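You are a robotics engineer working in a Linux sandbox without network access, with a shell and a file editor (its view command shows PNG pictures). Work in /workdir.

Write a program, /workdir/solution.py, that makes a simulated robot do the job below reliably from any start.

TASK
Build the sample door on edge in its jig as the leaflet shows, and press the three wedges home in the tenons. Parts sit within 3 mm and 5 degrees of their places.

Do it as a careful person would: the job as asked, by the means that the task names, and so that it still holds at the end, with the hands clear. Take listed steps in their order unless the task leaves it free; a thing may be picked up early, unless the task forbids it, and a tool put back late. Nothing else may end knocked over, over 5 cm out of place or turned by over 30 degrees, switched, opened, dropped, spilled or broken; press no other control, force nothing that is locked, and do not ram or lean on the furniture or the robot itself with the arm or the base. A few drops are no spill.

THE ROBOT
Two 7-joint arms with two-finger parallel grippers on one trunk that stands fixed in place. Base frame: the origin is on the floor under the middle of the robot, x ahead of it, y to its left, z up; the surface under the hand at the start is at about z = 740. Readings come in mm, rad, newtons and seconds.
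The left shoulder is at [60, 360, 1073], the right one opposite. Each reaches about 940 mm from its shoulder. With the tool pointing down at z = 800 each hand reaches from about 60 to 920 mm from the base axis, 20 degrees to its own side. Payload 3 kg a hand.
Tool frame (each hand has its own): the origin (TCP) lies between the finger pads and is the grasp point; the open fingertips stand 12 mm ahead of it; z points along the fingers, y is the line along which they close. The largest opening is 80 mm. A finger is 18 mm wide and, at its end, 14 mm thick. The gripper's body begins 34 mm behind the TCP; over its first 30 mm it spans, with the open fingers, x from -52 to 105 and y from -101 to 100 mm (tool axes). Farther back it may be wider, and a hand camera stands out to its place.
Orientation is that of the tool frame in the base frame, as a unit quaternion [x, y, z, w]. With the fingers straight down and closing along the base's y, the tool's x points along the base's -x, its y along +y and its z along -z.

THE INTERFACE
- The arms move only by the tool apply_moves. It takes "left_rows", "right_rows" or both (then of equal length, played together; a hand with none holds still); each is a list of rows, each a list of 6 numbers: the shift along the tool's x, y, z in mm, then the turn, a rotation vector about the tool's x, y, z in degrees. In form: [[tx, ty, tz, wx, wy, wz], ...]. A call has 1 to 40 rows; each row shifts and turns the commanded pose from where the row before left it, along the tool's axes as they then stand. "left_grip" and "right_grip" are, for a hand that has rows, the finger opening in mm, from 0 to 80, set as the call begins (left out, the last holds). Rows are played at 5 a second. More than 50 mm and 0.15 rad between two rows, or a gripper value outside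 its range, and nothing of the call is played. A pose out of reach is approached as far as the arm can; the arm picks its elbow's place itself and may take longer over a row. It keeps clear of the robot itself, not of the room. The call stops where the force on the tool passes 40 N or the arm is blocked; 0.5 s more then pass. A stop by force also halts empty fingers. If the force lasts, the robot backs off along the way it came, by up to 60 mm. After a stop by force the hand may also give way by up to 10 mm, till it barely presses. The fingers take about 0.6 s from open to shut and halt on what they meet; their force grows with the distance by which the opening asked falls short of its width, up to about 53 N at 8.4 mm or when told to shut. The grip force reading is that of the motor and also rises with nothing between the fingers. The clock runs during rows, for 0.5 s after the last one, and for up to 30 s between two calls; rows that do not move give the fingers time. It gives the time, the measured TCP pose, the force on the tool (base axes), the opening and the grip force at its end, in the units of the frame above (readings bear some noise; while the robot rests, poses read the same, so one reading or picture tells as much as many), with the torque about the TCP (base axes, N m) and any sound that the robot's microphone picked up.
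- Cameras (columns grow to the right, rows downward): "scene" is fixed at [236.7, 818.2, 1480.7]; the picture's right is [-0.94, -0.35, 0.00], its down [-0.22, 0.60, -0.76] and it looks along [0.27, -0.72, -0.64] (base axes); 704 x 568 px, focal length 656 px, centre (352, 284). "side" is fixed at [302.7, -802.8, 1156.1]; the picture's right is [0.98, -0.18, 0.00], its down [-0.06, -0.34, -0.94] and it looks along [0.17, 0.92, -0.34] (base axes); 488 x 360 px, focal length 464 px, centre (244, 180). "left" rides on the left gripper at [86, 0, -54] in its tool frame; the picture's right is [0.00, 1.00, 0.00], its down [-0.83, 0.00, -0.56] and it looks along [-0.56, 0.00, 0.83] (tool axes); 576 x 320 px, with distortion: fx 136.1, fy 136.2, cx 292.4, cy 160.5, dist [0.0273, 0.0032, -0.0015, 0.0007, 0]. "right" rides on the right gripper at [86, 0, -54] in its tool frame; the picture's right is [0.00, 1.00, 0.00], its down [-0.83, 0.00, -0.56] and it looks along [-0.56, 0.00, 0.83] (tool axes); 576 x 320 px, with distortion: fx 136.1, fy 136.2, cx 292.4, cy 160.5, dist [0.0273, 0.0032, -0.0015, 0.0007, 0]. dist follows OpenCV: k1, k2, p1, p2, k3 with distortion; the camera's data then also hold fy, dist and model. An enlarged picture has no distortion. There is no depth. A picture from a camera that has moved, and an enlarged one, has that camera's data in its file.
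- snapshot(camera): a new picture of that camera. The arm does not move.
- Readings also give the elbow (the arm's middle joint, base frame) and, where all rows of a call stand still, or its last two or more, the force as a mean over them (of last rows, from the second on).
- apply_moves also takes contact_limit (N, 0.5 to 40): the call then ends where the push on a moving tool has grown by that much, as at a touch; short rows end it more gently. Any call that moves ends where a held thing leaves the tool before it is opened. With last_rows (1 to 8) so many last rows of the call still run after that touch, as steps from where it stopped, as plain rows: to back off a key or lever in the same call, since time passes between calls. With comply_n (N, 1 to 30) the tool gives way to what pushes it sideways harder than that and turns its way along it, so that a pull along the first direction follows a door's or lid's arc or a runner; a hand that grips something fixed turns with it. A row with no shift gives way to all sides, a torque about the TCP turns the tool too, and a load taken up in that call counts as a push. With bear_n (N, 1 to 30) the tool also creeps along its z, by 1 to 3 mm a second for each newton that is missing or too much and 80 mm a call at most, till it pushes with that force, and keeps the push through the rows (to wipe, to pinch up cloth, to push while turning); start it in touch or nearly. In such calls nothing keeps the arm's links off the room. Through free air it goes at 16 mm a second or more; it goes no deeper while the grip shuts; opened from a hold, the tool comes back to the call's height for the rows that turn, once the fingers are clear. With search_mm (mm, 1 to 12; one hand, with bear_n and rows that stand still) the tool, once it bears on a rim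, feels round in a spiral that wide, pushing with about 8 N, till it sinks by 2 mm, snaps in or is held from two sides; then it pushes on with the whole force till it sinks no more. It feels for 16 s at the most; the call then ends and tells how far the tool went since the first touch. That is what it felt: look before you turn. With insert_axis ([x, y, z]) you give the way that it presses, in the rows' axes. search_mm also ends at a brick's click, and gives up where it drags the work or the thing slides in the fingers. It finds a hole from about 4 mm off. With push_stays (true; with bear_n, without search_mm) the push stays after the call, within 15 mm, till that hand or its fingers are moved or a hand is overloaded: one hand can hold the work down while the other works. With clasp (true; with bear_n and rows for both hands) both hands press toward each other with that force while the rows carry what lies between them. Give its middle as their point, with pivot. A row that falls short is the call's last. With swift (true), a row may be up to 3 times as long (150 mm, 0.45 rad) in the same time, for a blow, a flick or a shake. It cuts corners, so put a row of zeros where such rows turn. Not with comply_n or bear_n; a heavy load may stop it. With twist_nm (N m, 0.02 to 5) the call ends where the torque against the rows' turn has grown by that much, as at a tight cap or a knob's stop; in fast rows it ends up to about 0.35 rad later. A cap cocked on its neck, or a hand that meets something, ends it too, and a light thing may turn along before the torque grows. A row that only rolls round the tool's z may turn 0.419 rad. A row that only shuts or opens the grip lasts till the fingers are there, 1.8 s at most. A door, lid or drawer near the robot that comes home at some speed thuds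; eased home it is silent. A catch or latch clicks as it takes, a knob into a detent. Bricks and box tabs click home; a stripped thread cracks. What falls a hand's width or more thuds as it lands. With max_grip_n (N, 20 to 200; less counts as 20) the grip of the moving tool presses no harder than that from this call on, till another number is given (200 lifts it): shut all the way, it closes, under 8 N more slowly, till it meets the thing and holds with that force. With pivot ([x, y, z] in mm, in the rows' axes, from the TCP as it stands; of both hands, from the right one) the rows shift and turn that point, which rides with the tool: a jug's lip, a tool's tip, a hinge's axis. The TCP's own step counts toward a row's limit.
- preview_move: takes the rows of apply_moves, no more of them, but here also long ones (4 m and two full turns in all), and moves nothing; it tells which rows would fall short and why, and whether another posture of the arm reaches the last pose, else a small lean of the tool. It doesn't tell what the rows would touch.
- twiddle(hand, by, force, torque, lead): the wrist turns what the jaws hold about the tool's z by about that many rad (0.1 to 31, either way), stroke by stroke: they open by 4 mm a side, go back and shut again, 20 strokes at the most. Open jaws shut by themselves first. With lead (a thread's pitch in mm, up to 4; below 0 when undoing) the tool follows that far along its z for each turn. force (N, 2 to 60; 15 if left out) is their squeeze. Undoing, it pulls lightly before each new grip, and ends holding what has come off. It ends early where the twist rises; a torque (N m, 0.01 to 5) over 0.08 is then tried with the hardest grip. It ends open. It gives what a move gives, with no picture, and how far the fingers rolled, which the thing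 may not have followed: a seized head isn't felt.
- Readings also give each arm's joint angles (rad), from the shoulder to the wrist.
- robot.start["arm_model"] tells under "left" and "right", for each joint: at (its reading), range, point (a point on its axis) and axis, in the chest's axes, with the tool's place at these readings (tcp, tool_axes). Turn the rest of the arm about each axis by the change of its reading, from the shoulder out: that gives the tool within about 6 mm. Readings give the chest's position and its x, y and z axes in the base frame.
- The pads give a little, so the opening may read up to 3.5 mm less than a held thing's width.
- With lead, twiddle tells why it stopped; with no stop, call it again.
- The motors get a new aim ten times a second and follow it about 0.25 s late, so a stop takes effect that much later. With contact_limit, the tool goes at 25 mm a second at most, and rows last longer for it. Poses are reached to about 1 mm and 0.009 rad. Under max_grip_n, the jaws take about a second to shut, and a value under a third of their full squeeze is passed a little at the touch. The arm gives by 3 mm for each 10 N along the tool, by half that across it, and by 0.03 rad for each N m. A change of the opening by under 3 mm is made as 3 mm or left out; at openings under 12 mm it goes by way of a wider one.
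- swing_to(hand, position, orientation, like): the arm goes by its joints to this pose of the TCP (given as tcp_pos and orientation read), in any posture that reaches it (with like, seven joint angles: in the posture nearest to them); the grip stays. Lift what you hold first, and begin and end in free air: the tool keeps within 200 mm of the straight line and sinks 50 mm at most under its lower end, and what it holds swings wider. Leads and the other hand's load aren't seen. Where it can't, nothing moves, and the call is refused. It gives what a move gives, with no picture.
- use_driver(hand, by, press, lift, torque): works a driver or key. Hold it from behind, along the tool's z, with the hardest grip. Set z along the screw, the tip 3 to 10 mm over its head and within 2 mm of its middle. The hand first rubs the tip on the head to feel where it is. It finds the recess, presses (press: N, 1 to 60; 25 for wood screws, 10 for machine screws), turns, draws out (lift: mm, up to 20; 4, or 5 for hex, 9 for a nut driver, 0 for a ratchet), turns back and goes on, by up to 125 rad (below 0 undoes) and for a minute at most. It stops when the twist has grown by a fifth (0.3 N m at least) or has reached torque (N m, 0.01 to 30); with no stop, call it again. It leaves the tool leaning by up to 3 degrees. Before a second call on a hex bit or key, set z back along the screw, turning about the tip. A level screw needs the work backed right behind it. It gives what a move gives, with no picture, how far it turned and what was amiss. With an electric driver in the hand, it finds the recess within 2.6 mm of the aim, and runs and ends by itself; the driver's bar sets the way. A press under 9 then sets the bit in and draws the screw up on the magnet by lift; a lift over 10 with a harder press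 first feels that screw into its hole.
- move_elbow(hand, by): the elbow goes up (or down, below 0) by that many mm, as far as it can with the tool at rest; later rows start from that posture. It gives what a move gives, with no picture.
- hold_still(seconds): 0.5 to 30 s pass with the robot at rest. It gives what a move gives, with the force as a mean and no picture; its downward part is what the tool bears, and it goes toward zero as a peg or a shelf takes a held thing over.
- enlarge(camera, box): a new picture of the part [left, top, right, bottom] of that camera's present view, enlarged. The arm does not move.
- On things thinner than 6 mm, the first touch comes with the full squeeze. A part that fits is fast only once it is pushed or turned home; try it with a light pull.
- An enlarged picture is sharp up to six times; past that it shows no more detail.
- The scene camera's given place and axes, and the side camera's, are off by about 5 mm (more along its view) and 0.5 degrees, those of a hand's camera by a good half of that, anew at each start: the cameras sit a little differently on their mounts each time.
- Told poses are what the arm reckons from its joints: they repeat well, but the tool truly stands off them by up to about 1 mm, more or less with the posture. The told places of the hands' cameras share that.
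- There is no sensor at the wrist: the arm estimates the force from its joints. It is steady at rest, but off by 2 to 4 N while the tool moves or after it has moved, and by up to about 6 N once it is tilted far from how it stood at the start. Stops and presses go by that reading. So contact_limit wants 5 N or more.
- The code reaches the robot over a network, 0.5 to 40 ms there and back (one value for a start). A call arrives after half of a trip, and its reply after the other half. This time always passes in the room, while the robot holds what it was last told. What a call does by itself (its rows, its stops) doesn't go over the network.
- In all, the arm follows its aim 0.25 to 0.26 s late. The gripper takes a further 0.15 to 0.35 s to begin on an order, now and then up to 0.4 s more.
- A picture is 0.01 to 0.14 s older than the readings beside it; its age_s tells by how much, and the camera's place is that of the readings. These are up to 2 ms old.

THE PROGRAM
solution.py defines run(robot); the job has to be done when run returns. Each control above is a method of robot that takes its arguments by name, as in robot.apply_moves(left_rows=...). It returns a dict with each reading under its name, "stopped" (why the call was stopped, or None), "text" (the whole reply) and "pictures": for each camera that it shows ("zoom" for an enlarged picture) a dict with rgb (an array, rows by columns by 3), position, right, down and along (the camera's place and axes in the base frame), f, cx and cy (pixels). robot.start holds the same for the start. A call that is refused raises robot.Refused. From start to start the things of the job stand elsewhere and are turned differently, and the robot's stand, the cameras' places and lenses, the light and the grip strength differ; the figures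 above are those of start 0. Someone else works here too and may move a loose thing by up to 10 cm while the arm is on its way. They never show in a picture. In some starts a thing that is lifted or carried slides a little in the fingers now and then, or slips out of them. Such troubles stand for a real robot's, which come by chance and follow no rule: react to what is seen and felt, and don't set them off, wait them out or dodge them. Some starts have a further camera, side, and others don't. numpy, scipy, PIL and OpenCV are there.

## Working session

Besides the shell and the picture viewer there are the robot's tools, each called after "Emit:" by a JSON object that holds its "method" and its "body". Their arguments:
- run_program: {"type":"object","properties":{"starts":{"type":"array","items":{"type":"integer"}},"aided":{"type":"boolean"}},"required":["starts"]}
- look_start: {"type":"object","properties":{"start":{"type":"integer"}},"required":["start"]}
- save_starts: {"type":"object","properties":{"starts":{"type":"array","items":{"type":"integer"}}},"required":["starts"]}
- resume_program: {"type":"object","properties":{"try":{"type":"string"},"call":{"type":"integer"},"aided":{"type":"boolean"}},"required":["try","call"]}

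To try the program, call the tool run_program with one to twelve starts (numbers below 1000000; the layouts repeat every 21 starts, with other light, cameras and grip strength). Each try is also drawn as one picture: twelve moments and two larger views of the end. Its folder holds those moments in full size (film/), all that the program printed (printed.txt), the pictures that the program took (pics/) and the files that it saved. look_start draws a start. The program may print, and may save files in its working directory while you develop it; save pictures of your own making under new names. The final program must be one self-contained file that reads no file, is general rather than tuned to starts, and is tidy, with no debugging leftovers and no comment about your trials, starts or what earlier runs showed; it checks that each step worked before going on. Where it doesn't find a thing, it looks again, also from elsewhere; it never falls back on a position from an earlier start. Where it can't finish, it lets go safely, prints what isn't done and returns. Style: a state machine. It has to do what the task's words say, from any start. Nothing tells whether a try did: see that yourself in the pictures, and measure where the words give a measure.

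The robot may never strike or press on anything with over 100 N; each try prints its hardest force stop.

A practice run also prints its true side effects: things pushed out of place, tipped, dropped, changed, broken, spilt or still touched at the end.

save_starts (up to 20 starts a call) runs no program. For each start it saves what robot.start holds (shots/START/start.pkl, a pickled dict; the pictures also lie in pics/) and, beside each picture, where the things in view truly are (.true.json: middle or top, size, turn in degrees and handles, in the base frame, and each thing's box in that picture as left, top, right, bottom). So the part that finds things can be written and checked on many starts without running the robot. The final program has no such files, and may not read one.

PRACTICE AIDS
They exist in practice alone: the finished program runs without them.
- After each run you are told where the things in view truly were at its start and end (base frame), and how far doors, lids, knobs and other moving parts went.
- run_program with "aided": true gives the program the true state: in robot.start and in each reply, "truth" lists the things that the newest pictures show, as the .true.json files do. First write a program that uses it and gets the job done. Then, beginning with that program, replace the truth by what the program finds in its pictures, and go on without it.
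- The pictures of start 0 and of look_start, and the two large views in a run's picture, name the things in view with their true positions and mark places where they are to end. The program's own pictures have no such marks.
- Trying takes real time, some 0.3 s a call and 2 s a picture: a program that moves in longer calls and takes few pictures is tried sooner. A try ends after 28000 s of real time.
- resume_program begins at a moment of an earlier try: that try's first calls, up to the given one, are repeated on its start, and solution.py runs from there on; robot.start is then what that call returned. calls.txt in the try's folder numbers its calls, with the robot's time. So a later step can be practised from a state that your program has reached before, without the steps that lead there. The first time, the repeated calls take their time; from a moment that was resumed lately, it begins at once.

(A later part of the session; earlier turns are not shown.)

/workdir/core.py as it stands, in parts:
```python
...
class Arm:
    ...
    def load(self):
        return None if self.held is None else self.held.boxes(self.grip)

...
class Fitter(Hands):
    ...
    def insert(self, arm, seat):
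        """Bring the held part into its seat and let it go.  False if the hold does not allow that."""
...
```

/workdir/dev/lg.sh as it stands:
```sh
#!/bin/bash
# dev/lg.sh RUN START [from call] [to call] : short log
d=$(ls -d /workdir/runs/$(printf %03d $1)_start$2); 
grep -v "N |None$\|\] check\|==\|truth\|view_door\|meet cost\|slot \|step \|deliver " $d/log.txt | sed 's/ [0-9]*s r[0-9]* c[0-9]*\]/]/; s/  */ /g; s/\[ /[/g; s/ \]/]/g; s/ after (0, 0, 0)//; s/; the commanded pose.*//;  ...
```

```bash
cd /workdir; dev/lg.sh 23 0 55 150; ls runs/023_start0 runs/023_start0/film; cat dev/hook.py
```

```text
[55] fetch hinge stile at [428.9 -31.94 757.99] right cost 0.0 grasp [0. 0. 3.5] z [0. -0. -1.] width 22.0 opening 48.0
[62] confirm hinge stile q 0.81 moved [1. 0.8] #002
[70] grip hinge stile q 0.74 opening 22.0 change [0.04 -0.06 0.12 0.03 0.03 -0.09] #003
[75] grip hinge stile q 0.74 opening 22.0 change [0.01 -0.01 0.01 0.05 0.04 -0.01] #004
[75] line_up hinge stile 0.0 right error [0.01 -0.08 -0.88 0.02 -0.13 -0.01] #005
[76] entered 0 None at [0.06 -0.03 0.17 0.16 -0.07 -0.07] force [1.8 -2. 1.2]
[77] lowered drop 0.0 at [-0.11 -0.34 0.14 0. 0.07 0.06] force [-3.8 -5.8 14.1]
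[84] seen hinge stile 0.0 q 0.83 colour 1.00 133 off [-0.17 0.05 0.14 -0.34 -0.03 0.1]
[84] fetch end rail at [728.97 436.3 751.16] left cost 0.9 grasp [0. 7. -10.] z [-0. -0. -1.] width 36.0 opening 62.0
[91] confirm end rail q 0.82 moved [1. 0.1] #007
[98] grip end rail q 0.81 opening 35.4 change [-0.28 0.14 -0.04 -0. -0.08 0.06] #008
[102] groove side 1 q 0.78 n 29 dark [0.77 0.84 0.91] #009
[105] groove side -1 q 0.60 n 28 dark [-0.01 0.06 0.08] #010
[112] pass_on q 0.78 moved [2.2 0.1] #011
[121] grip end rail q 0.84 opening 8.7 change [0.2 -0.16 -0.2 -0.62 -0.26 0.11] #012
[126] grip end rail q 0.77 opening 8.7 change [0.12 0.04 -0.08 -0.06 -0.07 -0.02] #013
[126] line_up end rail -132.0 right error [-0.47 -0.26 0.15 0.02 -0.06 -0.01] #014
[127] entered 0 None at [0.74 0.93 -0.38 0.24 -0.2 0.42] force [-0.3 -1.7 1.8]
[128] lowered drop 0.0 at [-0.47 -1.37 -1.39 -0.08 0.12 0.22] force [-2.9 -0.5 14.3]
[131] travel right left 12.0 1.5 joints [0.56 -0.14 0.15 2.54 -0.17 0.48 0.49] planned [0.37 -0.12 0.35 2.53 -0.11 0.49 0.47]
[137] seen end rail -132.0 q 0.00 colour 0.02 132 off [0. 0. 0. 0. -0. -0.]
[137] seen hinge stile 0.0 q 1.00 colour 0.46 99 off [0. 0. 0. 0. 0. -0.]
[137] TROUBLE the end rail does not sit in its place
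runs/023_start0:
calls.txt
film
film.png
log.txt
ov
pics
printed.txt
quiet.txt
solution.py
st

runs/023_start0/film:
00_0s.png
01_48s.png
02_108s.png
03_157s.png
04_227s.png
05_366s.png
06_516s.png
07_790s.png
08_925s.png
09_1087s.png
10_1339s.png
11_1554s.png
import sys,os,time,pickle,traceback,copy
sys.path.insert(0,'/workdir'); sys.dont_write_bytecode=True
import numpy as np,cv2
np.set_printoptions(precision=2,suppress=True,linewidth=200)
import core
LOG=open('log.txt','w'); T0=time.time(); NOW=[0,0]; PICS=[0]
os.makedirs('ov',exist_ok=True); os.makedirs('st',exist_ok=True)
STOP=[None]; SPY=[None]
class Halt(BaseException): pass
def draw(views,things):
    ims=[]
    for v in views:
        im=v.rgb.copy()
        for th in things:
            t=core.Track(v,th,things,1.0)
            if t.count:
                uv=v.project(core.moved(th.pose,t.points))[0]
                for p,q in zip(uv,t.support()):
                    x,y=np.rint(p).astype(int); im[max(y-1,0):y+1,max(x-1,0):x+1]=(0,255,255) if q>.4 else (255,0,255)
        ims.append(im)
    if not ims: return
    w=max(i.shape[1] for i in ims);h=max(i.shape[0] for i in ims)
    ims=[np.pad(i,((0,h-i.shape[0]),(0,w-i.shape[1]),(0,0))) for i in ims]
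    if len(ims)>1 and len(ims)%2: ims.append(ims[0]*0)
    im=np.vstack([np.hstack(ims[i:i+2]) for i in range(0,len(ims),2)])
    PICS[0]+=1; cv2.imwrite(f'ov/{PICS[0]:03d}.jpg',im[...,::-1],[1,90]); return f'ov/{PICS[0]:03d}'
QUIET=open('quiet.txt','w')
def note(text,views=None,things=(),job=None,quiet=False,trouble=None):
    if trouble is not None and not isinstance(trouble,core.Trouble): text+='\n'+traceback.format_exc()
    if quiet: return print(NOW[1],text,file=QUIET,flush=True)
    if views: text+=' #'+str(draw(views,things))
    print(f'[{NOW[1]} {NOW[0]:.0f}s r{time.time()-T0:.0f} c{time.process_time():.0f}]',text,file=LOG,flush=True)
    if text.startswith('view_door') and SPY[0].truth:
        print('      truth:','; '.join(f"{t['name']} {t['centre']} z {t['foot_top_z']} yaw {t['yaw']} tilt {t['tilt']}" for t in SPY[0].truth if abs(t['centre'][0]-things[0].pose[0,3])<15 and abs(t['centre'][1]-things[0].pose[1,3])<170).replace('.0',''),file=LOG,flush=True)
    if job is not None:
        r=job.robot; job.robot=None
        p=f'st/{NOW[1]:04d}.pkl'
        pickle.dump(job,open(p if not os.path.exists(p) else p[:-4]+job.state+'.pkl','wb')); job.robot=r
        if STOP[0] and STOP[0](job): raise Halt()
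core.note=note
class Spy:
    def __init__(s,r): s.r=r; s.start=r.start; s.Refused=r.Refused; s.truth=r.start.get('truth'); SPY[0]=s
    def __getattr__(s,k):
        def f(**kw):
            try: rep=getattr(s.r,k)(**kw)
            except s.Refused as e:
                note(f'   > REFUSED {k} {e}'); raise
            NOW[1]+=1
            if 'time_s' in rep: NOW[0]=rep['time_s']
            if rep.get('truth'): s.truth=rep['truth']
            extra=[l for l in rep['text'].split('\n') if not l.startswith(('time_s','left_','right_','chest')) and 'joints allow' not in l]
            if k not in('enlarge','preview_move') and (extra or rep['stopped']): note(f"   > {k} {' '.join(extra)[:200]} |{rep.get('heard')}")
            return rep
        return f
def restore(robot,path):
    job=pickle.load(open(path,'rb')); job.robot=Spy(robot); job.sounds=''
    NOW[1]=int(os.path.basename(path)[:4])
    for t in job.things: t.shape=core.SHAPES[t.name]
    for s in job.seats:
        n=core.Seat(s.name,s.place[0,3],s.place[2,3]); s.entry,s.depth,s.play=n.entry,n.depth,n.play
    return job
def go(job):
    try: job.run()
    except Halt: note('halt')
    except Exception: note(traceback.format_exc()); traceback.print_exc()
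```

```bash
cd /workdir; sed -n 120,140p runs/023_start0/calls.txt | cut -c1-200; grep -n "^\[1[23][0-9] " runs/023_start0/log.txt | cut -c1-250; cat runs/023_start0/printed.txt | cut -c1-250 | head -40; grep "^1[23][0-9] " runs/023_start0/quiet.txt
```

```text
120 173.7 s enlarge
121 173.7 s enlarge
122 181.1 s apply_moves
123 182.0 s apply_moves
124 182.0 s enlarge
125 182.0 s enlarge
126 182.1 s enlarge
127 188.3 s apply_moves
128 189.7 s apply_moves
129 191.3 s apply_moves
130 193.0 s apply_moves
131 196.1 s apply_moves
132 198.3 s apply_moves
133 199.0 s apply_moves
134 199.1 s enlarge
135 199.1 s enlarge
136 199.1 s enlarge
137 199.1 s enlarge
138 203.6 s apply_moves
139 206.9 s apply_moves
140 206.9 s enlarge
56:[121 174s r206 c35] grip end rail q 0.84 opening 8.7 change [ 0.2  -0.16 -0.2  -0.62 -0.26  0.11] #ov/012
57:[121 174s r206 c35] == deliver
58:[121 174s r206 c35] deliver end rail right options [0.  inf 4.2]
59:[121 174s r206 c35] == fit_in
60:[126 182s r221 c38] grip end rail q 0.77 opening 8.7 change [ 0.12  0.04 -0.08 -0.06 -0.07 -0.02] #ov/013
61:[126 182s r221 c38] line_up end rail -132.0 right error [-0.47 -0.26  0.15  0.02 -0.06 -0.01] #ov/014
62:[127 188s r230 c38]   entered 0 None at [ 0.74  0.93 -0.38  0.24 -0.2   0.42] force [-0.3 -1.7  1.8]
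63:[128 190s r232 c38]   lowered drop 0.0 at [-0.47 -1.37 -1.39 -0.08  0.12  0.22] force [-2.9 -0.5 14.3]
64:[130 193s r235 c38] == check
65:[131 196s r239 c39] travel right left 12.0 1.5 joints [ 0.56 -0.14  0.15  2.54 -0.17  0.48  0.49] planned [ 0.37 -0.12  0.35  2.53 -0.11  0.49  0.47]
66:[137 199s r244 c39] view_door #ov/015
68:[137 199s r245 c39] seen end rail -132.0 q 0.00 colour 0.02 132 off [ 0.  0.  0.  0. -0. -0.]
69:[137 199s r245 c39] seen hinge stile 0.0 q 1.00 colour 0.46 99 off [ 0.  0.  0.  0.  0. -0.]
70:[137 199s r245 c39] TROUBLE the end rail does not sit in its place
71:[137 199s r245 c39] == recover
72:[137 199s r245 c39] == search
Trouble in state check: the end rail does not sit in its place
Trouble in state choose: no hinge stile is found
Trouble in state fetch: the white board is not where it was
Trouble in state fetch: the fingers met something beside the end rail
Trouble in state fetch: the left hand was stopped on its way: stopped in row 2 (left hand): the force on the tool passed its limit at 81 N (the readings are from after the stop); the commanded pose is now the measured one
Trouble in state fetch: the left hand was stopped on its way: stopped in row 18 (left hand): the force on the tool passed its limit at 52 N (the readings are from after the stop); the commanded pose is now the measured one
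Trouble in state fetch: the fingers met something beside the lock rail
Trouble in state fetch: the fingers met something beside the end rail
Trouble in state fetch: the fingers met something beside the end rail
Trouble in state fetch: the fingers met something beside the lock rail
Trouble in state fetch: the fingers met something beside the lock rail
Trouble in state fetch: the fingers met something beside the end rail
Trouble in state fetch: the left hand was stopped on its way: stopped in row 20 (left hand): the force on the tool passed its limit at 94 N (the readings are from after the stop); the commanded pose is now the measured one
Trouble in state fetch: the white board is not where it was
The door is built and wedged.
122 travel right left 1.4 0.4 joints [ 0.5  -0.04  0.01  2.46 -0.3   0.49 -0.82] planned [ 0.26 -0.04  0.25  2.46 -0.27  0.5  -0.84]
132 travel right left 1.5 0.3 joints [ 0.62 -0.01  0.26  2.4  -0.52  0.76  0.21] planned [ 0.45 -0.01  0.43  2.4  -0.5   0.76  0.21]
138 travel right left 1.3 0.3 joints [ 0.12 -1.08 -0.34  2.72 -0.3   1.49 -0.02] planned [-0.17 -1.02 -0.14  2.72 -0.12  1.43 -0.22]
139 travel left left 1.4 0.3 joints [ 0.08 -0.42  0.62  2.59  0.24  0.66  0.16] planned [ 0.38 -0.36  0.32  2.6   0.04  0.64  0.31]
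```

View /workdir/runs/023_start0/film.png

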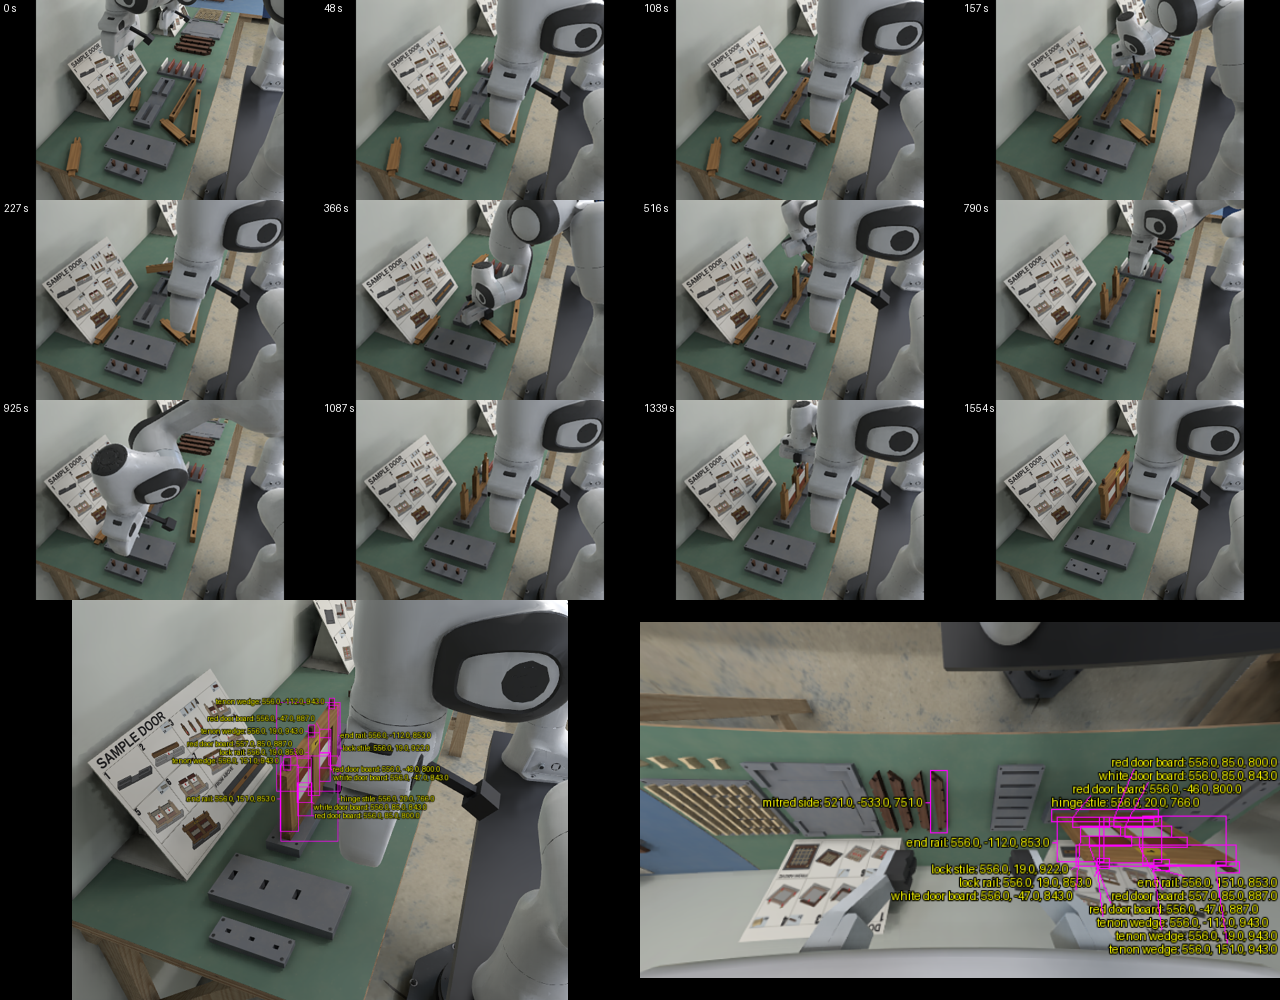

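View /workdir/runs/023_start0/ov/015.jpg

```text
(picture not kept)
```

```bash
cd /workdir; sed -n 67p runs/023_start0/log.txt | cut -c1-600; dev/lg.sh 23 0 138 420
```

```text
      truth: 
[172] seen hinge stile 0.0 q 1.00 colour 0.03 742 off [0. 0. 0. 0. 0. -0.]
[172] seen end rail -132.0 q 0.02 colour 0.14 612 off [-0. 0. 0. 0. 0. -0.]
[172] found lock stile 0.81 [347.5 50.73 758.03] [0. 0. 1.]
[172] found hinge stile 0.41 [331.22 231.44 751.62] [-0. -1. -0.]
[172] found end rail 0.66 [683.21 268.94 751.25] [0.01 1. -0.]
[172] found None 0.00 None None
[172] missing ['lock rail', 'end rail']
[203] > apply_moves heard: thud |thud
[207] found lock stile 0.74 [347.69 51.1 758.56] [-0. -0. 1.]
[207] found None 0.00 None None
[207] found lock rail 0.73 [408.74 184.47 751.71] [-0. -1. 0.]
[207] found end rail 0.50 [683.23 269.04 751.21] [0.01 1. -0.]
[207] found None 0.00 None None
[207] missing ['hinge stile', 'end rail']
[207] TROUBLE no hinge stile is found
[241] found lock stile 0.79 [347.59 50.74 758.02] [0. 0. 1.]
[241] found hinge stile 0.84 [425.05 -471.76 758.03] [0. 0. 1.]
[241] found lock rail 0.73 [408.56 184.41 751.29] [-0. -1. 0.]
[241] found end rail 0.76 [679.7 271.39 751.11] [0.02 1. -0.]
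[241] found end rail 0.67 [669.15 -345.82 751.25] [-0.01 -1. 0.]
[241] missing []
[241] fetch hinge stile at [425.05 -471.76 758.03] right cost 1.0 grasp [-2.72 0. 19.14] z [-0.26 0.01 -0.97] width 22.0 opening 36.0
[247] confirm hinge stile q 0.86 moved [2.1 0.4] #016
[255] grip hinge stile q 0.81 opening 21.5 change [0.12 -0.13 -0.17 -0.39 0.04 -0.09] #017
[263] grip hinge stile q 0.77 opening 21.5 change [0.1 -0.01 -0.01 -0.15 0.13 -0.] #018
[263] line_up hinge stile 0.0 right error [-0.19 -0.21 -0.58 0.01 -0.11 -0.04] #019
[264] entered 0 None at [0.2 0.37 -0.85 0.01 -0.01 -0.1] force [0.3 -0.9 0.9]
[265] lowered drop 0.0 at [0.1 -0.57 0.08 0.15 0.01 0.12] force [-2.1 -4.9 11.9]
[271] seen hinge stile 0.0 q 0.83 colour 1.00 132 off [0.09 0.08 0.17 -0.34 -0. 0.01]
[271] fetch lock rail at [408.56 184.41 751.29] left cost 0.9 grasp [0. -7. -80.] z [-0. -0. -1.] width 22.0 opening 48.0
[278] confirm lock rail q 0.83 moved [1.3 0.1] #021
[285] grip lock rail q 0.85 opening 21.2 change [0.15 -0.23 -0.15 -0.03 0.03 0.03] #022
[288] groove side 1 q 0.79 n 34 dark [1. 1.13 1.21] #023
[294] groove side -1 q 0.77 n 36 dark [0.71 0.74 0.78] #024
[300] pass_on q 0.85 moved [2.1 0.2] #025
[309] grip lock rail q 0.84 opening 9.0 change [0.2 -0.37 -0.01 -0.04 -0.05 -0.03] #026
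[315] grip lock rail q 0.79 opening 9.0 change [-0.08 0.02 0.02 -0.14 0.04 0.05] #027
[315] line_up lock rail 0.0 right error [-0.21 -1.22 -0.36 -0.16 -0.09 -0.02] #028
[316] entered 0 None at [0.85 -0.17 -0.2 0.09 -0.2 -0.33] force [-0.6 -1.4 1.8]
[317] lowered drop 0.0 at [0.25 -1.09 -0.69 0.09 0.2 -0.07] force [-1.9 -2.2 12.5]
[323] seen lock rail 0.0 q 0.78 colour 1.00 131 off [0.14 -0.03 0.81 0.41 0.06 -0.01]
[323] fetch end rail at [669.15 -345.82 751.25] right cost 1.6 grasp [0. -7. 38.] z [0. -0. -1.] width 36.0 opening 62.0
[328] confirm end rail q 0.86 moved [1.4 0.4] #030
[328] near white board colour 0.27 52
[328] TROUBLE the white board is not where it was
[365] found lock stile 0.81 [347.46 50.74 758.11] [-0. -0. 1.]
[365] found end rail 0.74 [679.65 271.39 751.2] [0.02 1. -0.]
[365] found end rail 0.64 [669.22 -345.96 751.11] [0. -1. 0.]
[365] missing []
[365] fetch end rail at [669.22 -345.96 751.11] right cost 1.6 grasp [0. -10.5 38.] z [-0. -0. -1.] width 36.0 opening 62.0
[369] confirm end rail q 0.86 moved [1.8 0.4] #031
[377] grip end rail q 0.86 opening 35.1 change [0.15 -0.33 -0.02 0.02 0.01 0.29] #032
[382] groove side 1 q 0.82 n 31 dark [0.59 0.61 0.63] #033
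[387] groove side -1 q 0.60 n 31 dark [0.07 0.09 0.1] #034
[392] pass_on q 0.78 moved [1.2 0.1] #035
[400] grip end rail q 0.86 opening 9.0 change [0.02 0.12 -0.03 0.02 -0.08 -0.] #036
[405] grip end rail q 0.80 opening 9.0 change [0. 0.01 -0.02 0.06 0.03 -0.03] #037
[405] line_up end rail 132.0 left error [0.11 -0.14 0.14 0.1 0.02 0.14] #038
[406] entered 0 None at [0.19 0.03 -0.46 0.14 -0.22 0.45] force [-1. -0.7 0.6]
[407] lowered drop 0.0 at [0.25 1.62 -1.13 -0.13 -0.22 0.04] force [-2.9 0.7 13.7]
[414] seen end rail 132.0 q 0.70 colour 1.00 143 off [0.07 0.03 0.9 -0.08 0.02 0.46]
[414] fetch end rail at [679.65 271.39 751.2] left cost 1.6 grasp [0. 7. -80.] z [0.02 0. -1.] width 22.0 opening 36.0
[418] confirm end rail q 0.83 moved [1.3 1.1] #040
[419] > apply_moves  stopped in row 3 (left hand): the force on the tool passed its limit at 112 N (the readings are from after the stop)
[420] > apply_moves  stopped in row 1 (left hand): the force on the tool changed by as much as was asked
```

```bash
cd /workdir; ls runs/023_start0/pics | wc -l; ls runs/023_start0/pics | sed -n 1,12p;  ls runs/023_start0/pics | grep "^1[23][0-9]" | tr '\n' ' '; cat dev/mont.py
```

```text
1200
000_left.json
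000_left.png
000_right.json
000_right.png
000_scene.json
000_scene.png
000_side.json
000_side.png
006_zoom.json
006_zoom.png
007_zoom.json
007_zoom.png
1203_zoom.json 1203_zoom.png 1209_zoom.json 1209_zoom.png 120_zoom.json 120_zoom.png 1212_zoom.json 1212_zoom.png 1213_zoom.json 1213_zoom.png 1214_zoom.json 1214_zoom.png 1220_zoom.json 1220_zoom.png 1221_zoom.json 1221_zoom.png 1222_zoom.json 1222_zoom.png 1223_zoom.json 1223_zoom.png 124_zoom.json 124_zoom.png 132_zoom.json 132_zoom.png import sys
from PIL import Image, ImageDraw
import os
out=sys.argv[1]; nc=int(sys.argv[2]); fs=sys.argv[3:]
ims=[Image.open(f).convert('RGB') for f in fs]
w=max(i.size[0] for i in ims);h=max(i.size[1] for i in ims)
nr=(len(ims)+nc-1)//nc
m=Image.new('RGB',(w*nc,h*nr))
for k,(i,f) in enumerate(zip(ims,fs)):
    ImageDraw.Draw(i).text((3,3),os.path.basename(f),fill=(255,255,0))
    m.paste(i,((k%nc)*w,(k//nc)*h))
m.save(out)
```

```bash
cd /workdir; ls runs/023_start0/pics | grep png | sort -n | awk -F_ '$1>170 && $1<260' | tr '\n' ' '; cat runs/023_start0/pics/124_zoom.json; sed -n 1,3p runs/023_start0/calls.txt
```

```text
171_zoom.png 172_zoom.png 173_zoom.png 175_zoom.png 176_zoom.png 177_zoom.png 178_zoom.png 183_zoom.png 184_zoom.png 185_zoom.png 186_zoom.png 189_zoom.png 190_zoom.png 191_zoom.png 192_zoom.png 195_zoom.png 196_zoom.png 197_zoom.png 198_zoom.png 204_zoom.png 205_zoom.png 206_zoom.png 207_zoom.png 209_zoom.png 210_zoom.png 211_zoom.png 212_zoom.png 214_zoom.png 215_zoom.png 216_zoom.png 217_zoom.png 222_zoom.png 223_zoom.png 224_zoom.png 225_zoom.png 227_zoom.png 228_zoom.png 229_zoom.png 230_zoom.png 232_zoom.png 233_zoom.png 234_zoom.png 235_zoom.png 240_zoom.png 241_zoom.png 242_zoom.png 243_zoom.png 245_zoom.png 246_zoom.png 247_zoom.png 248_zoom.png 250_zoom.png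 251_zoom.png 252_zoom.png 253_zoom.png 258_zoom.png 259_zoom.png {"position": [463.5, -141.2, 999.3], "right": [0.9133, 0.3979, -0.0866], "down": [0.3743, -0.9039, -0.2068], "along": [-0.1607, 0.1564, -0.9745], "f": 390.2, "cx": 296.3, "cy": 445.1, "age_s": 0.04}1 1.0 s apply_moves
2 2.5 s apply_moves
3 4.5 s apply_moves
```

```bash
cd /workdir; python3 - <<'E'
import json,glob,os
fs=sorted(glob.glob('runs/023_start0/pics/*_zoom.json'),key=lambda f:int(os.path.basename(f).split('_')[0]))
for f in fs:
    n=int(os.path.basename(f).split('_')[0])
    if 110<n<215:
        j=json.load(open(f)); print(n,j['position'],j['f'],j['cx'],j['cy'])
E
sed -n 138,210p runs/023_start0/calls.txt | awk '{printf "%s %s %s; ",$1,$2,substr($4,1,3)}'
```

```text
114 [681.3, 520.7, 882.2] 457.8 301.0 251.1
115 [681.4, 520.7, 882.2] 463.7 301.2 -68.1
120 [586.6, -118.4, 1031.6] 381.0 292.1 435.3
124 [463.5, -141.2, 999.3] 390.2 296.3 445.1
132 [505.5, -294.8, 956.4] 508.6 293.4 187.3
141 [480.2, -243.8, 939.8] 545.8 297.6 153.7
142 [480.2, -243.7, 939.8] 557.2 297.9 -166.3
146 [502.7, -199.1, 997.2] 821.5 230.9 446.5
147 [502.7, -199.0, 997.2] 820.2 230.9 177.7
148 [502.8, -199.0, 997.1] 369.4 294.5 -1.1
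157 [344.9, -69.5, 1016.1] 617.4 823.1 427.9
158 [344.9, -69.5, 1016.1] 618.1 826.0 114.7
159 [344.9, -69.5, 1016.1] 623.4 404.5 434.2
160 [344.9, -69.6, 1016.1] 615.4 403.1 114.9
164 [325.0, 108.1, 1070.7] 309.0 548.1 348.3
165 [325.0, 108.2, 1070.7] 301.8 542.0 203.8
166 [325.0, 108.2, 1070.7] 308.7 11.8 348.0
167 [325.0, 108.3, 1070.7] 301.8 17.8 203.8
170 [636.0, 398.9, 1050.2] 386.1 439.1 435.3
171 [636.0, 398.9, 1050.2] 379.1 436.9 155.4
172 [636.0, 398.8, 1050.2] 381.0 -101.5 427.7
173 [636.1, 398.8, 1050.2] 379.1 -103.3 155.4
175 [353.8, 449.3, 1069.5] 377.2 434.1 426.4
176 [353.8, 449.3, 1069.6] 369.6 431.7 119.7
177 [353.8, 449.3, 1069.6] 377.4 16.6 425.6
178 [353.9, 449.3, 1069.6] 368.2 22.3 119.6
183 [535.8, -20.5, 1089.7] 347.8 504.5 391.7
184 [535.8, -20.5, 1089.7] 336.2 497.3 84.6
185 [535.9, -20.5, 1089.7] 344.8 -17.1 388.5
186 [535.9, -20.6, 1089.7] 335.8 -9.8 84.7
189 [614.8, -279.4, 1060.3] 351.8 698.5 394.3
190 [614.8, -279.5, 1060.3] 347.2 696.5 154.5
191 [614.8, -279.5, 1060.3] 354.1 173.9 400.1
192 [614.8, -279.5, 1060.3] 346.6 176.0 154.5
195 [334.3, -309.3, 1068.3] 362.7 718.9 405.9
196 [334.4, -309.4, 1068.3] 359.2 718.5 105.4
197 [334.4, -309.5, 1068.2] 363.1 242.9 412.9
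198 [334.5, -309.6, 1068.2] 356.9 243.6 105.6
204 [644.6, 118.4, 1080.4] 381.0 669.6 428.3
205 [644.6, 118.4, 1080.3] 378.4 670.3 152.8
206 [644.6, 118.4, 1080.3] 389.4 126.5 437.8
207 [644.6, 118.4, 1080.3] 378.4 130.5 152.8
209 [493.2, 299.0, 1069.8] 346.9 415.3 391.4
210 [493.2, 299.0, 1069.8] 342.1 413.7 85.9
211 [493.2, 299.0, 1069.9] 344.2 -84.9 386.4
212 [493.3, 299.0, 1069.9] 342.1 -84.8 85.9
214 [715.4, 468.9, 1079.1] 396.9 743.7 444.0
138 203.6 app; 139 206.9 app; 140 206.9 enl; 141 206.9 enl; 142 207.0 enl; 143 207.0 enl; 144 210.1 app; 145 210.8 app; 146 210.8 enl; 147 210.8 enl; 148 210.8 enl; 149 210.8 enl; 150 213.6 app; 151 213.6 enl; 152 213.6 enl; 153 213.6 enl; 154 213.6 enl; 155 216.0 app; 156 220.1 app; 157 220.8 app; 158 220.9 enl; 159 220.9 enl; 160 220.9 enl; 161 220.9 enl; 162 224.2 app; 163 224.9 app; 164 224.9 enl; 165 224.9 enl; 166 224.9 enl; 167 224.9 enl; 168 227.5 app; 169 227.5 enl; 170 227.5 enl; 171 227.5 enl; 172 227.5 enl; 173 237.9 app; 174 238.6 app; 175 244.3 app; 176 245.0 app; 177 245.0 enl; 178 245.1 enl; 179 245.1 enl; 180 245.1 enl; 181 247.4 app; 182 247.4 enl; 183 247.4 enl; 184 247.4 enl; 185 247.5 enl; 186 250.2 app; 187 250.2 enl; 188 250.2 enl; 189 250.2 enl; 190 250.2 enl; 191 253.8 app; 192 257.3 app; 193 258.1 app; 194 258.1 enl; 195 258.1 enl; 196 258.1 enl; 197 258.1 enl; 198 261.3 app; 199 261.3 enl; 200 261.3 enl; 201 261.3 enl; 202 261.4 enl; 203 264.0 app; 204 264.1 enl; 205 264.1 enl; 206 264.1 enl; 207 264.1 enl; 208 275.8 app; 209 279.4 app; 210 280.1 app; 
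```

```bash
cd /workdir; P=runs/023_start0/pics; python3 dev/mont.py /tmp/m.png 2 $P/132_zoom.png $P/141_zoom.png $P/142_zoom.png $P/148_zoom.png $P/160_zoom.png $P/158_zoom.png $P/184_zoom.png $P/186_zoom.png; python3 - <<'E'
import pickle,sys
sys.path.insert(0,'/workdir')
import core
for c in ('0121','0130','0137','0172'):
    try:
        j=pickle.load(open(f'runs/023_start0/st/{c}.pkl','rb'))
        print(c,[(a.name,a.opening,a.force,a.tool[:3,3].round()) for a in j.arms])
    except Exception as e: print(c,e)
E
```

```text
0121 [('left', 55.4, array([-0.6, -1.9, -0.1]), array([ 300.,  450., 1130.])), ('right', 8.7, array([ 0.5, -0.3, -1.6]), array([ 534., -163.,  907.]))]
0130 [('left', 55.4, array([-1.8, -1. ,  0.5]), array([ 300.,  450., 1130.])), ('right', 47.6, array([-10.7,  14.2, -18.5]), array([ 552., -106.,  960.]))]
0137 [('left', 55.4, array([-0.7, -2.4,  0. ]), array([ 300.,  450., 1130.])), ('right', 48.4, array([-0.4, -2.7,  0. ]), array([404.,  -3., 965.]))]
0172 [Errno 2] No such file or directory: 'runs/023_start0/st/0172.pkl'
```

View /tmp/m.png

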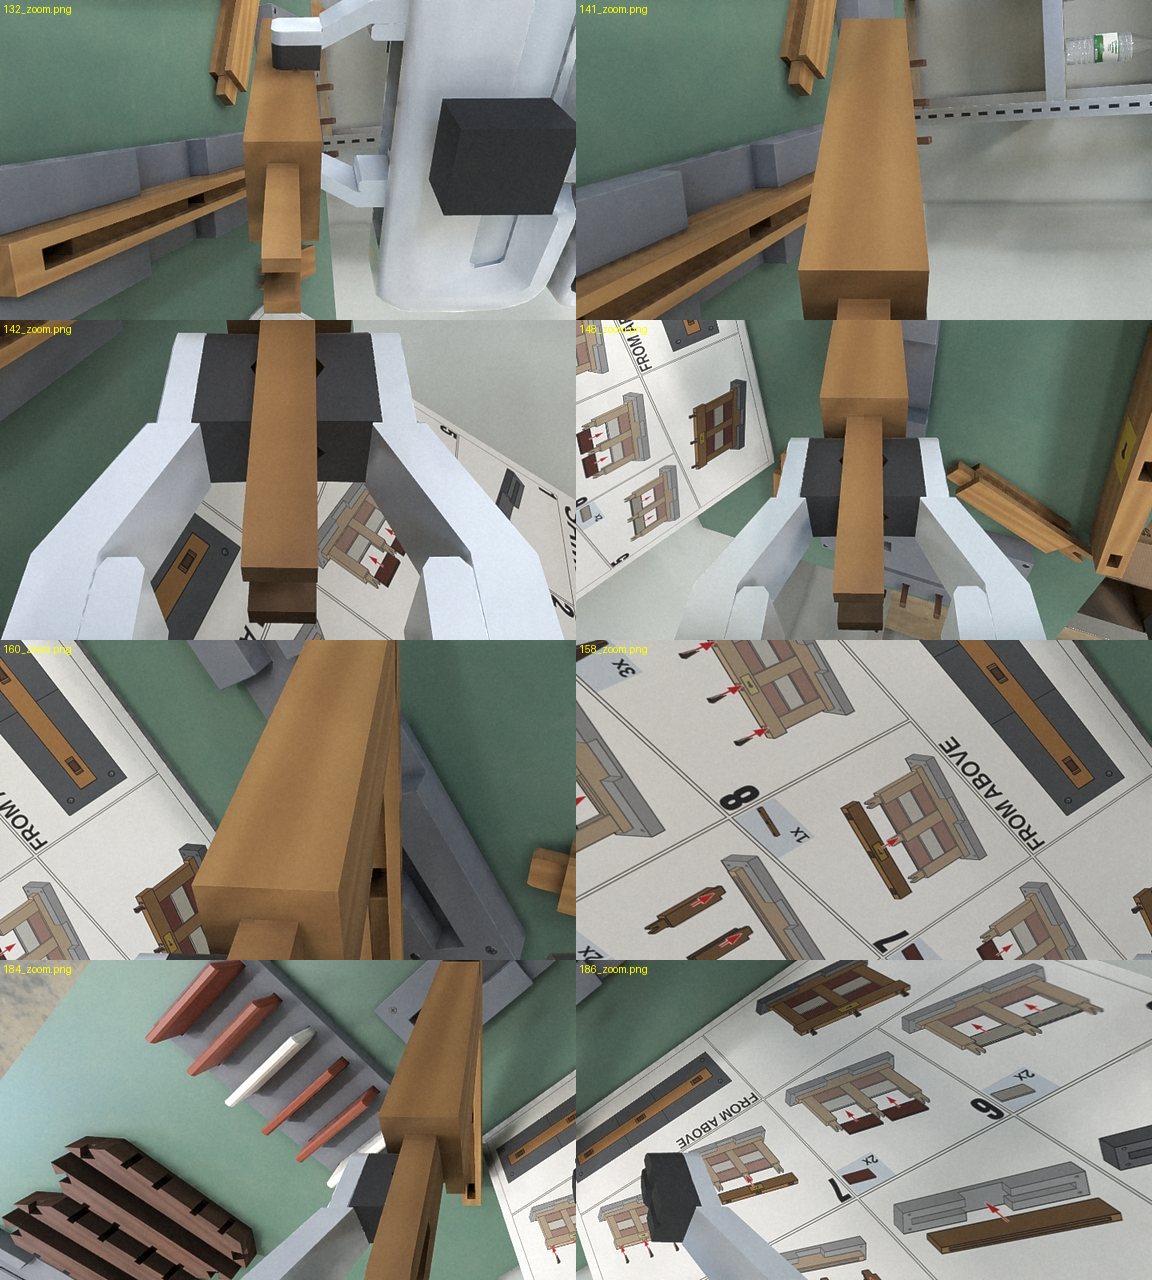

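```bash
cd /workdir; dev/lg.sh 23 0 414 900 | grep -v "found\|missing\|groove\|grip " | cut -c1-190 | head -60; ls runs/023_start0/st | tr '\n' ' ' | cut -c1-900
```

```text
[414] seen end rail 132.0 q 0.70 colour 1.00 143 off [0.07 0.03 0.9 -0.08 0.02 0.46]
[414] fetch end rail at [679.65 271.39 751.2] left cost 1.6 grasp [0. 7. -80.] z [0.02 0. -1.] width 22.0 opening 36.0
[418] confirm end rail q 0.83 moved [1.3 1.1] #040
[419] > apply_moves  stopped in row 3 (left hand): the force on the tool passed its limit at 112 N (the readings are from after the stop)
[420] > apply_moves  stopped in row 1 (left hand): the force on the tool changed by as much as was asked
[421] TROUBLE the fingers met something beside the end rail
[453] fetch end rail at [679.64 271.49 751.08] left cost 1.7 grasp [0. 3.5 -80.] z [0.01 0. -1.] width 22.0 opening 36.0
[457] travel left left 8.9 3.5 joints [-0.01 0.57 0.02 1.99 -0.03 0.52 -1.57] planned [0.01 0.59 0.01 1.94 -0.01 0.59 -1.59]
[457] fetch end rail at [679.64 271.49 751.08] left cost 1.6 grasp [0. 7. -80.] z [0.01 0. -1.] width 22.0 opening 36.0
[459] > apply_moves  stopped in row 2 (left hand): the force on the tool passed its limit at 81 N (the readings are from after the stop)
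[459] TROUBLE the left hand was stopped on its way: stopped in row 2 (left hand): the force on the tool passed its limit at 81 N (the readings are from after the stop)
[493] fetch end rail at [679.69 271.48 750.99] left cost 1.7 grasp [0. 3.5 -80.] z [0.01 -0. -1.] width 22.0 opening 36.0
[496] > apply_moves  stopped in row 18 (left hand): the force on the tool passed its limit at 52 N (the readings are from after the stop)
[496] TROUBLE the left hand was stopped on its way: stopped in row 18 (left hand): the force on the tool passed its limit at 52 N (the readings are from after the stop)
[527] fetch lock rail at [679.88 271.38 751.07] left cost 2.0 grasp [0. -10.5 -80.] z [0.03 -0. -1.] width 22.0 opening 36.0
[532] confirm lock rail q 0.81 moved [1.2 1.7] #041
[533] > apply_moves  stopped in row 2 (left hand): the force on the tool passed its limit at 138 N (the readings are from after the stop)
[534] > apply_moves  stopped in row 1 (left hand): the force on the tool passed its limit at 40 N (the readings are from after the stop)
[535] TROUBLE the fingers met something beside the lock rail
[571] fetch end rail at [679.79 271.49 750.89] left cost 2.8 grasp [0. 10.5 -57.] z [0.02 -0. -1.] width 36.0 opening 43.0
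[577] confirm end rail q 0.84 moved [1.6 1.1] #042
[578] > apply_moves  stopped in row 2 (left hand): the force on the tool passed its limit at 121 N (the readings are from after the stop)
[579] > apply_moves  stopped in row 2 (left hand): the force on the tool changed by as much as was asked
[580] TROUBLE the fingers met something beside the end rail
[613] fetch end rail at [679.71 271.36 751.09] left cost 2.2 grasp [0. 10.14 -82.72] z [0.01 -0.26 -0.97] width 22.0 opening 36.0
[618] confirm end rail q 0.84 moved [1.4 1.3] #043
[619] > apply_moves  stopped in row 2 (left hand): the force on the tool passed its limit at 40 N (the readings are from after the stop)
[620] > apply_moves  stopped in row 8 (left hand): the force on the tool changed by as much as was asked
[621] TROUBLE the fingers met something beside the end rail
[655] fetch lock rail at [679.88 271.33 750.92] left cost 1.5 grasp [0. -7. -80.] z [0.03 -0. -1.] width 22.0 opening 36.0
[661] confirm lock rail q 0.83 moved [1.7 1.8] #044
[662] > apply_moves  stopped in row 2 (left hand): the force on the tool passed its limit at 145 N (the readings are from after the stop)
[663] > apply_moves  stopped in row 1 (left hand): the force on the tool passed its limit at 40 N (the readings are from after the stop)
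[664] TROUBLE the fingers met something beside the lock rail
[697] fetch lock rail at [679.86 271.27 751.04] left cost 2.8 grasp [0. -10.5 -57.] z [0.03 -0. -1.] width 36.0 opening 43.0
[703] confirm lock rail q 0.79 moved [1.5 1.7] #045
[704] > apply_moves  stopped in row 2 (left hand): the force on the tool passed its limit at 159 N (the readings are from after the stop)
[705] > apply_moves  stopped in row 2 (left hand): the force on the tool changed by as much as was asked
[706] TROUBLE the fingers met something beside the lock rail
[737] fetch end rail at [679.66 271.41 751.06] left cost 1.6 grasp [0. 7. -80.] z [0.02 0. -1.] width 22.0 opening 36.0
[743] confirm end rail q 0.84 moved [1.3 0.9] #046
[744] > apply_moves  stopped in row 2 (left hand): the force on the tool passed its limit at 62 N (the readings are from after the stop)
[745] > apply_moves  stopped in row 2 (left hand): the force on the tool changed by as much as was asked
[746] TROUBLE the fingers met something beside the end rail
[778] fetch lock rail at [679.83 271.29 750.98] left cost 3.6 grasp [-1.16 -11.05 -12.98] z [-0.08 -0.26 -0.96] width 37.8 opening 44.8
[781] > apply_moves  stopped in row 20 (left hand): the force on the tool passed its limit at 94 N (the readings are from after the stop)
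[781] TROUBLE the left hand was stopped on its way: stopped in row 20 (left hand): the force on the tool passed its limit at 94 N (the readings are from after the stop)
[782] travel left left 10.3 1.6 joints [0.17 -0.28 0.61 2.44 0.22 0.96 -0.42] planned [0.42 -0.24 0.38 2.47 0.11 0.9 -0.32]
[816] fetch lock rail at [679.91 271.44 750.91] left cost 2.7 grasp [0. -9.09 -85.25] z [0. -0.5 -0.87] width 22.0 opening 36.0
[821] confirm lock rail q 0.74 moved [1.5 1.7] #047
[842] pass_on q 0.81 moved [2.3 0.6] #051
[855] line_up end rail -132.0 right error [-0.12 -0.45 0.06 -0.03 -0.06 0.05] #054
[856] entered 0 None at [-0.36 0.54 -1.35 0.18 0.28 -0.1] force [-1.5 -2. -0.4]
[857] > apply_moves  stopped in row 4 (right hand): the force on the tool changed by as much as was asked
[857] lowered drop 0.0 at [0.77 -1. -1.44 -0.1 0.2 0.1] force [-0.6 0.4 2.1]
[864] seen end rail -132.0 q 0.82 colour 1.00 88 off [0.17 0.15 0.68 0.24 0.04 -0.1]
[864] fetch red board at [533.02 -280.3 767.04] right cost 0.2 grasp [-16. 0. 20.] z [-0. -0. -1.] width 9.0 opening 35.0
[868] confirm red board q 0.81 moved [2. 0.6] #056
[868] near white board colour 0.28 67
[868] TROUBLE the white board is not where it was
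0000.pkl 0045.pkl 0045make_room.pkl 0045slide.pkl 0055.pkl 0055fetch.pkl 0070.pkl 0070fit_in.pkl 0079.pkl 0084.pkl 0084fetch.pkl 0098.pkl 0121.pkl 0121fit_in.pkl 0130.pkl 0137.pkl 0137search.pkl 0207.pkl 0207recover.pkl 0207search.pkl 0241.pkl 0241fetch.pkl 0255.pkl 0255fit_in.pkl 0267.pkl 0271.pkl 0271fetch.pkl 0285.pkl 0309.pkl 0309fit_in.pkl 0319.pkl 0323.pkl 0323fetch.pkl 0328.pkl 0328search.pkl 0365.pkl 0365fetch.pkl 0377.pkl 0400.pkl 0400fit_in.pkl 0409.pkl 0414.pkl 0414fetch.pkl 0421.pkl 0421search.pkl 0453.pkl 0453fetch.pkl 0457.pkl 0457fetch.pkl 0459.pkl 0459search.pkl 0493.pkl 0493fetch.pkl 0496.pkl 0496search.pkl 0527.pkl 0527fetch.pkl 0535.pkl 0535search.pkl 0571.pkl 0571fetch.pkl 0580.pkl 0580search.pkl 0613.pkl 0613fetch.pkl 0621.pkl 0621search.pkl 0655.pkl 0655fetch.pkl 0664.pkl 0664search.pkl 0697.pkl 0697fetch.pkl 0706.pkl 0706search.pkl 0737.pkl 0737fetch.pkl 0746.pkl 0
```

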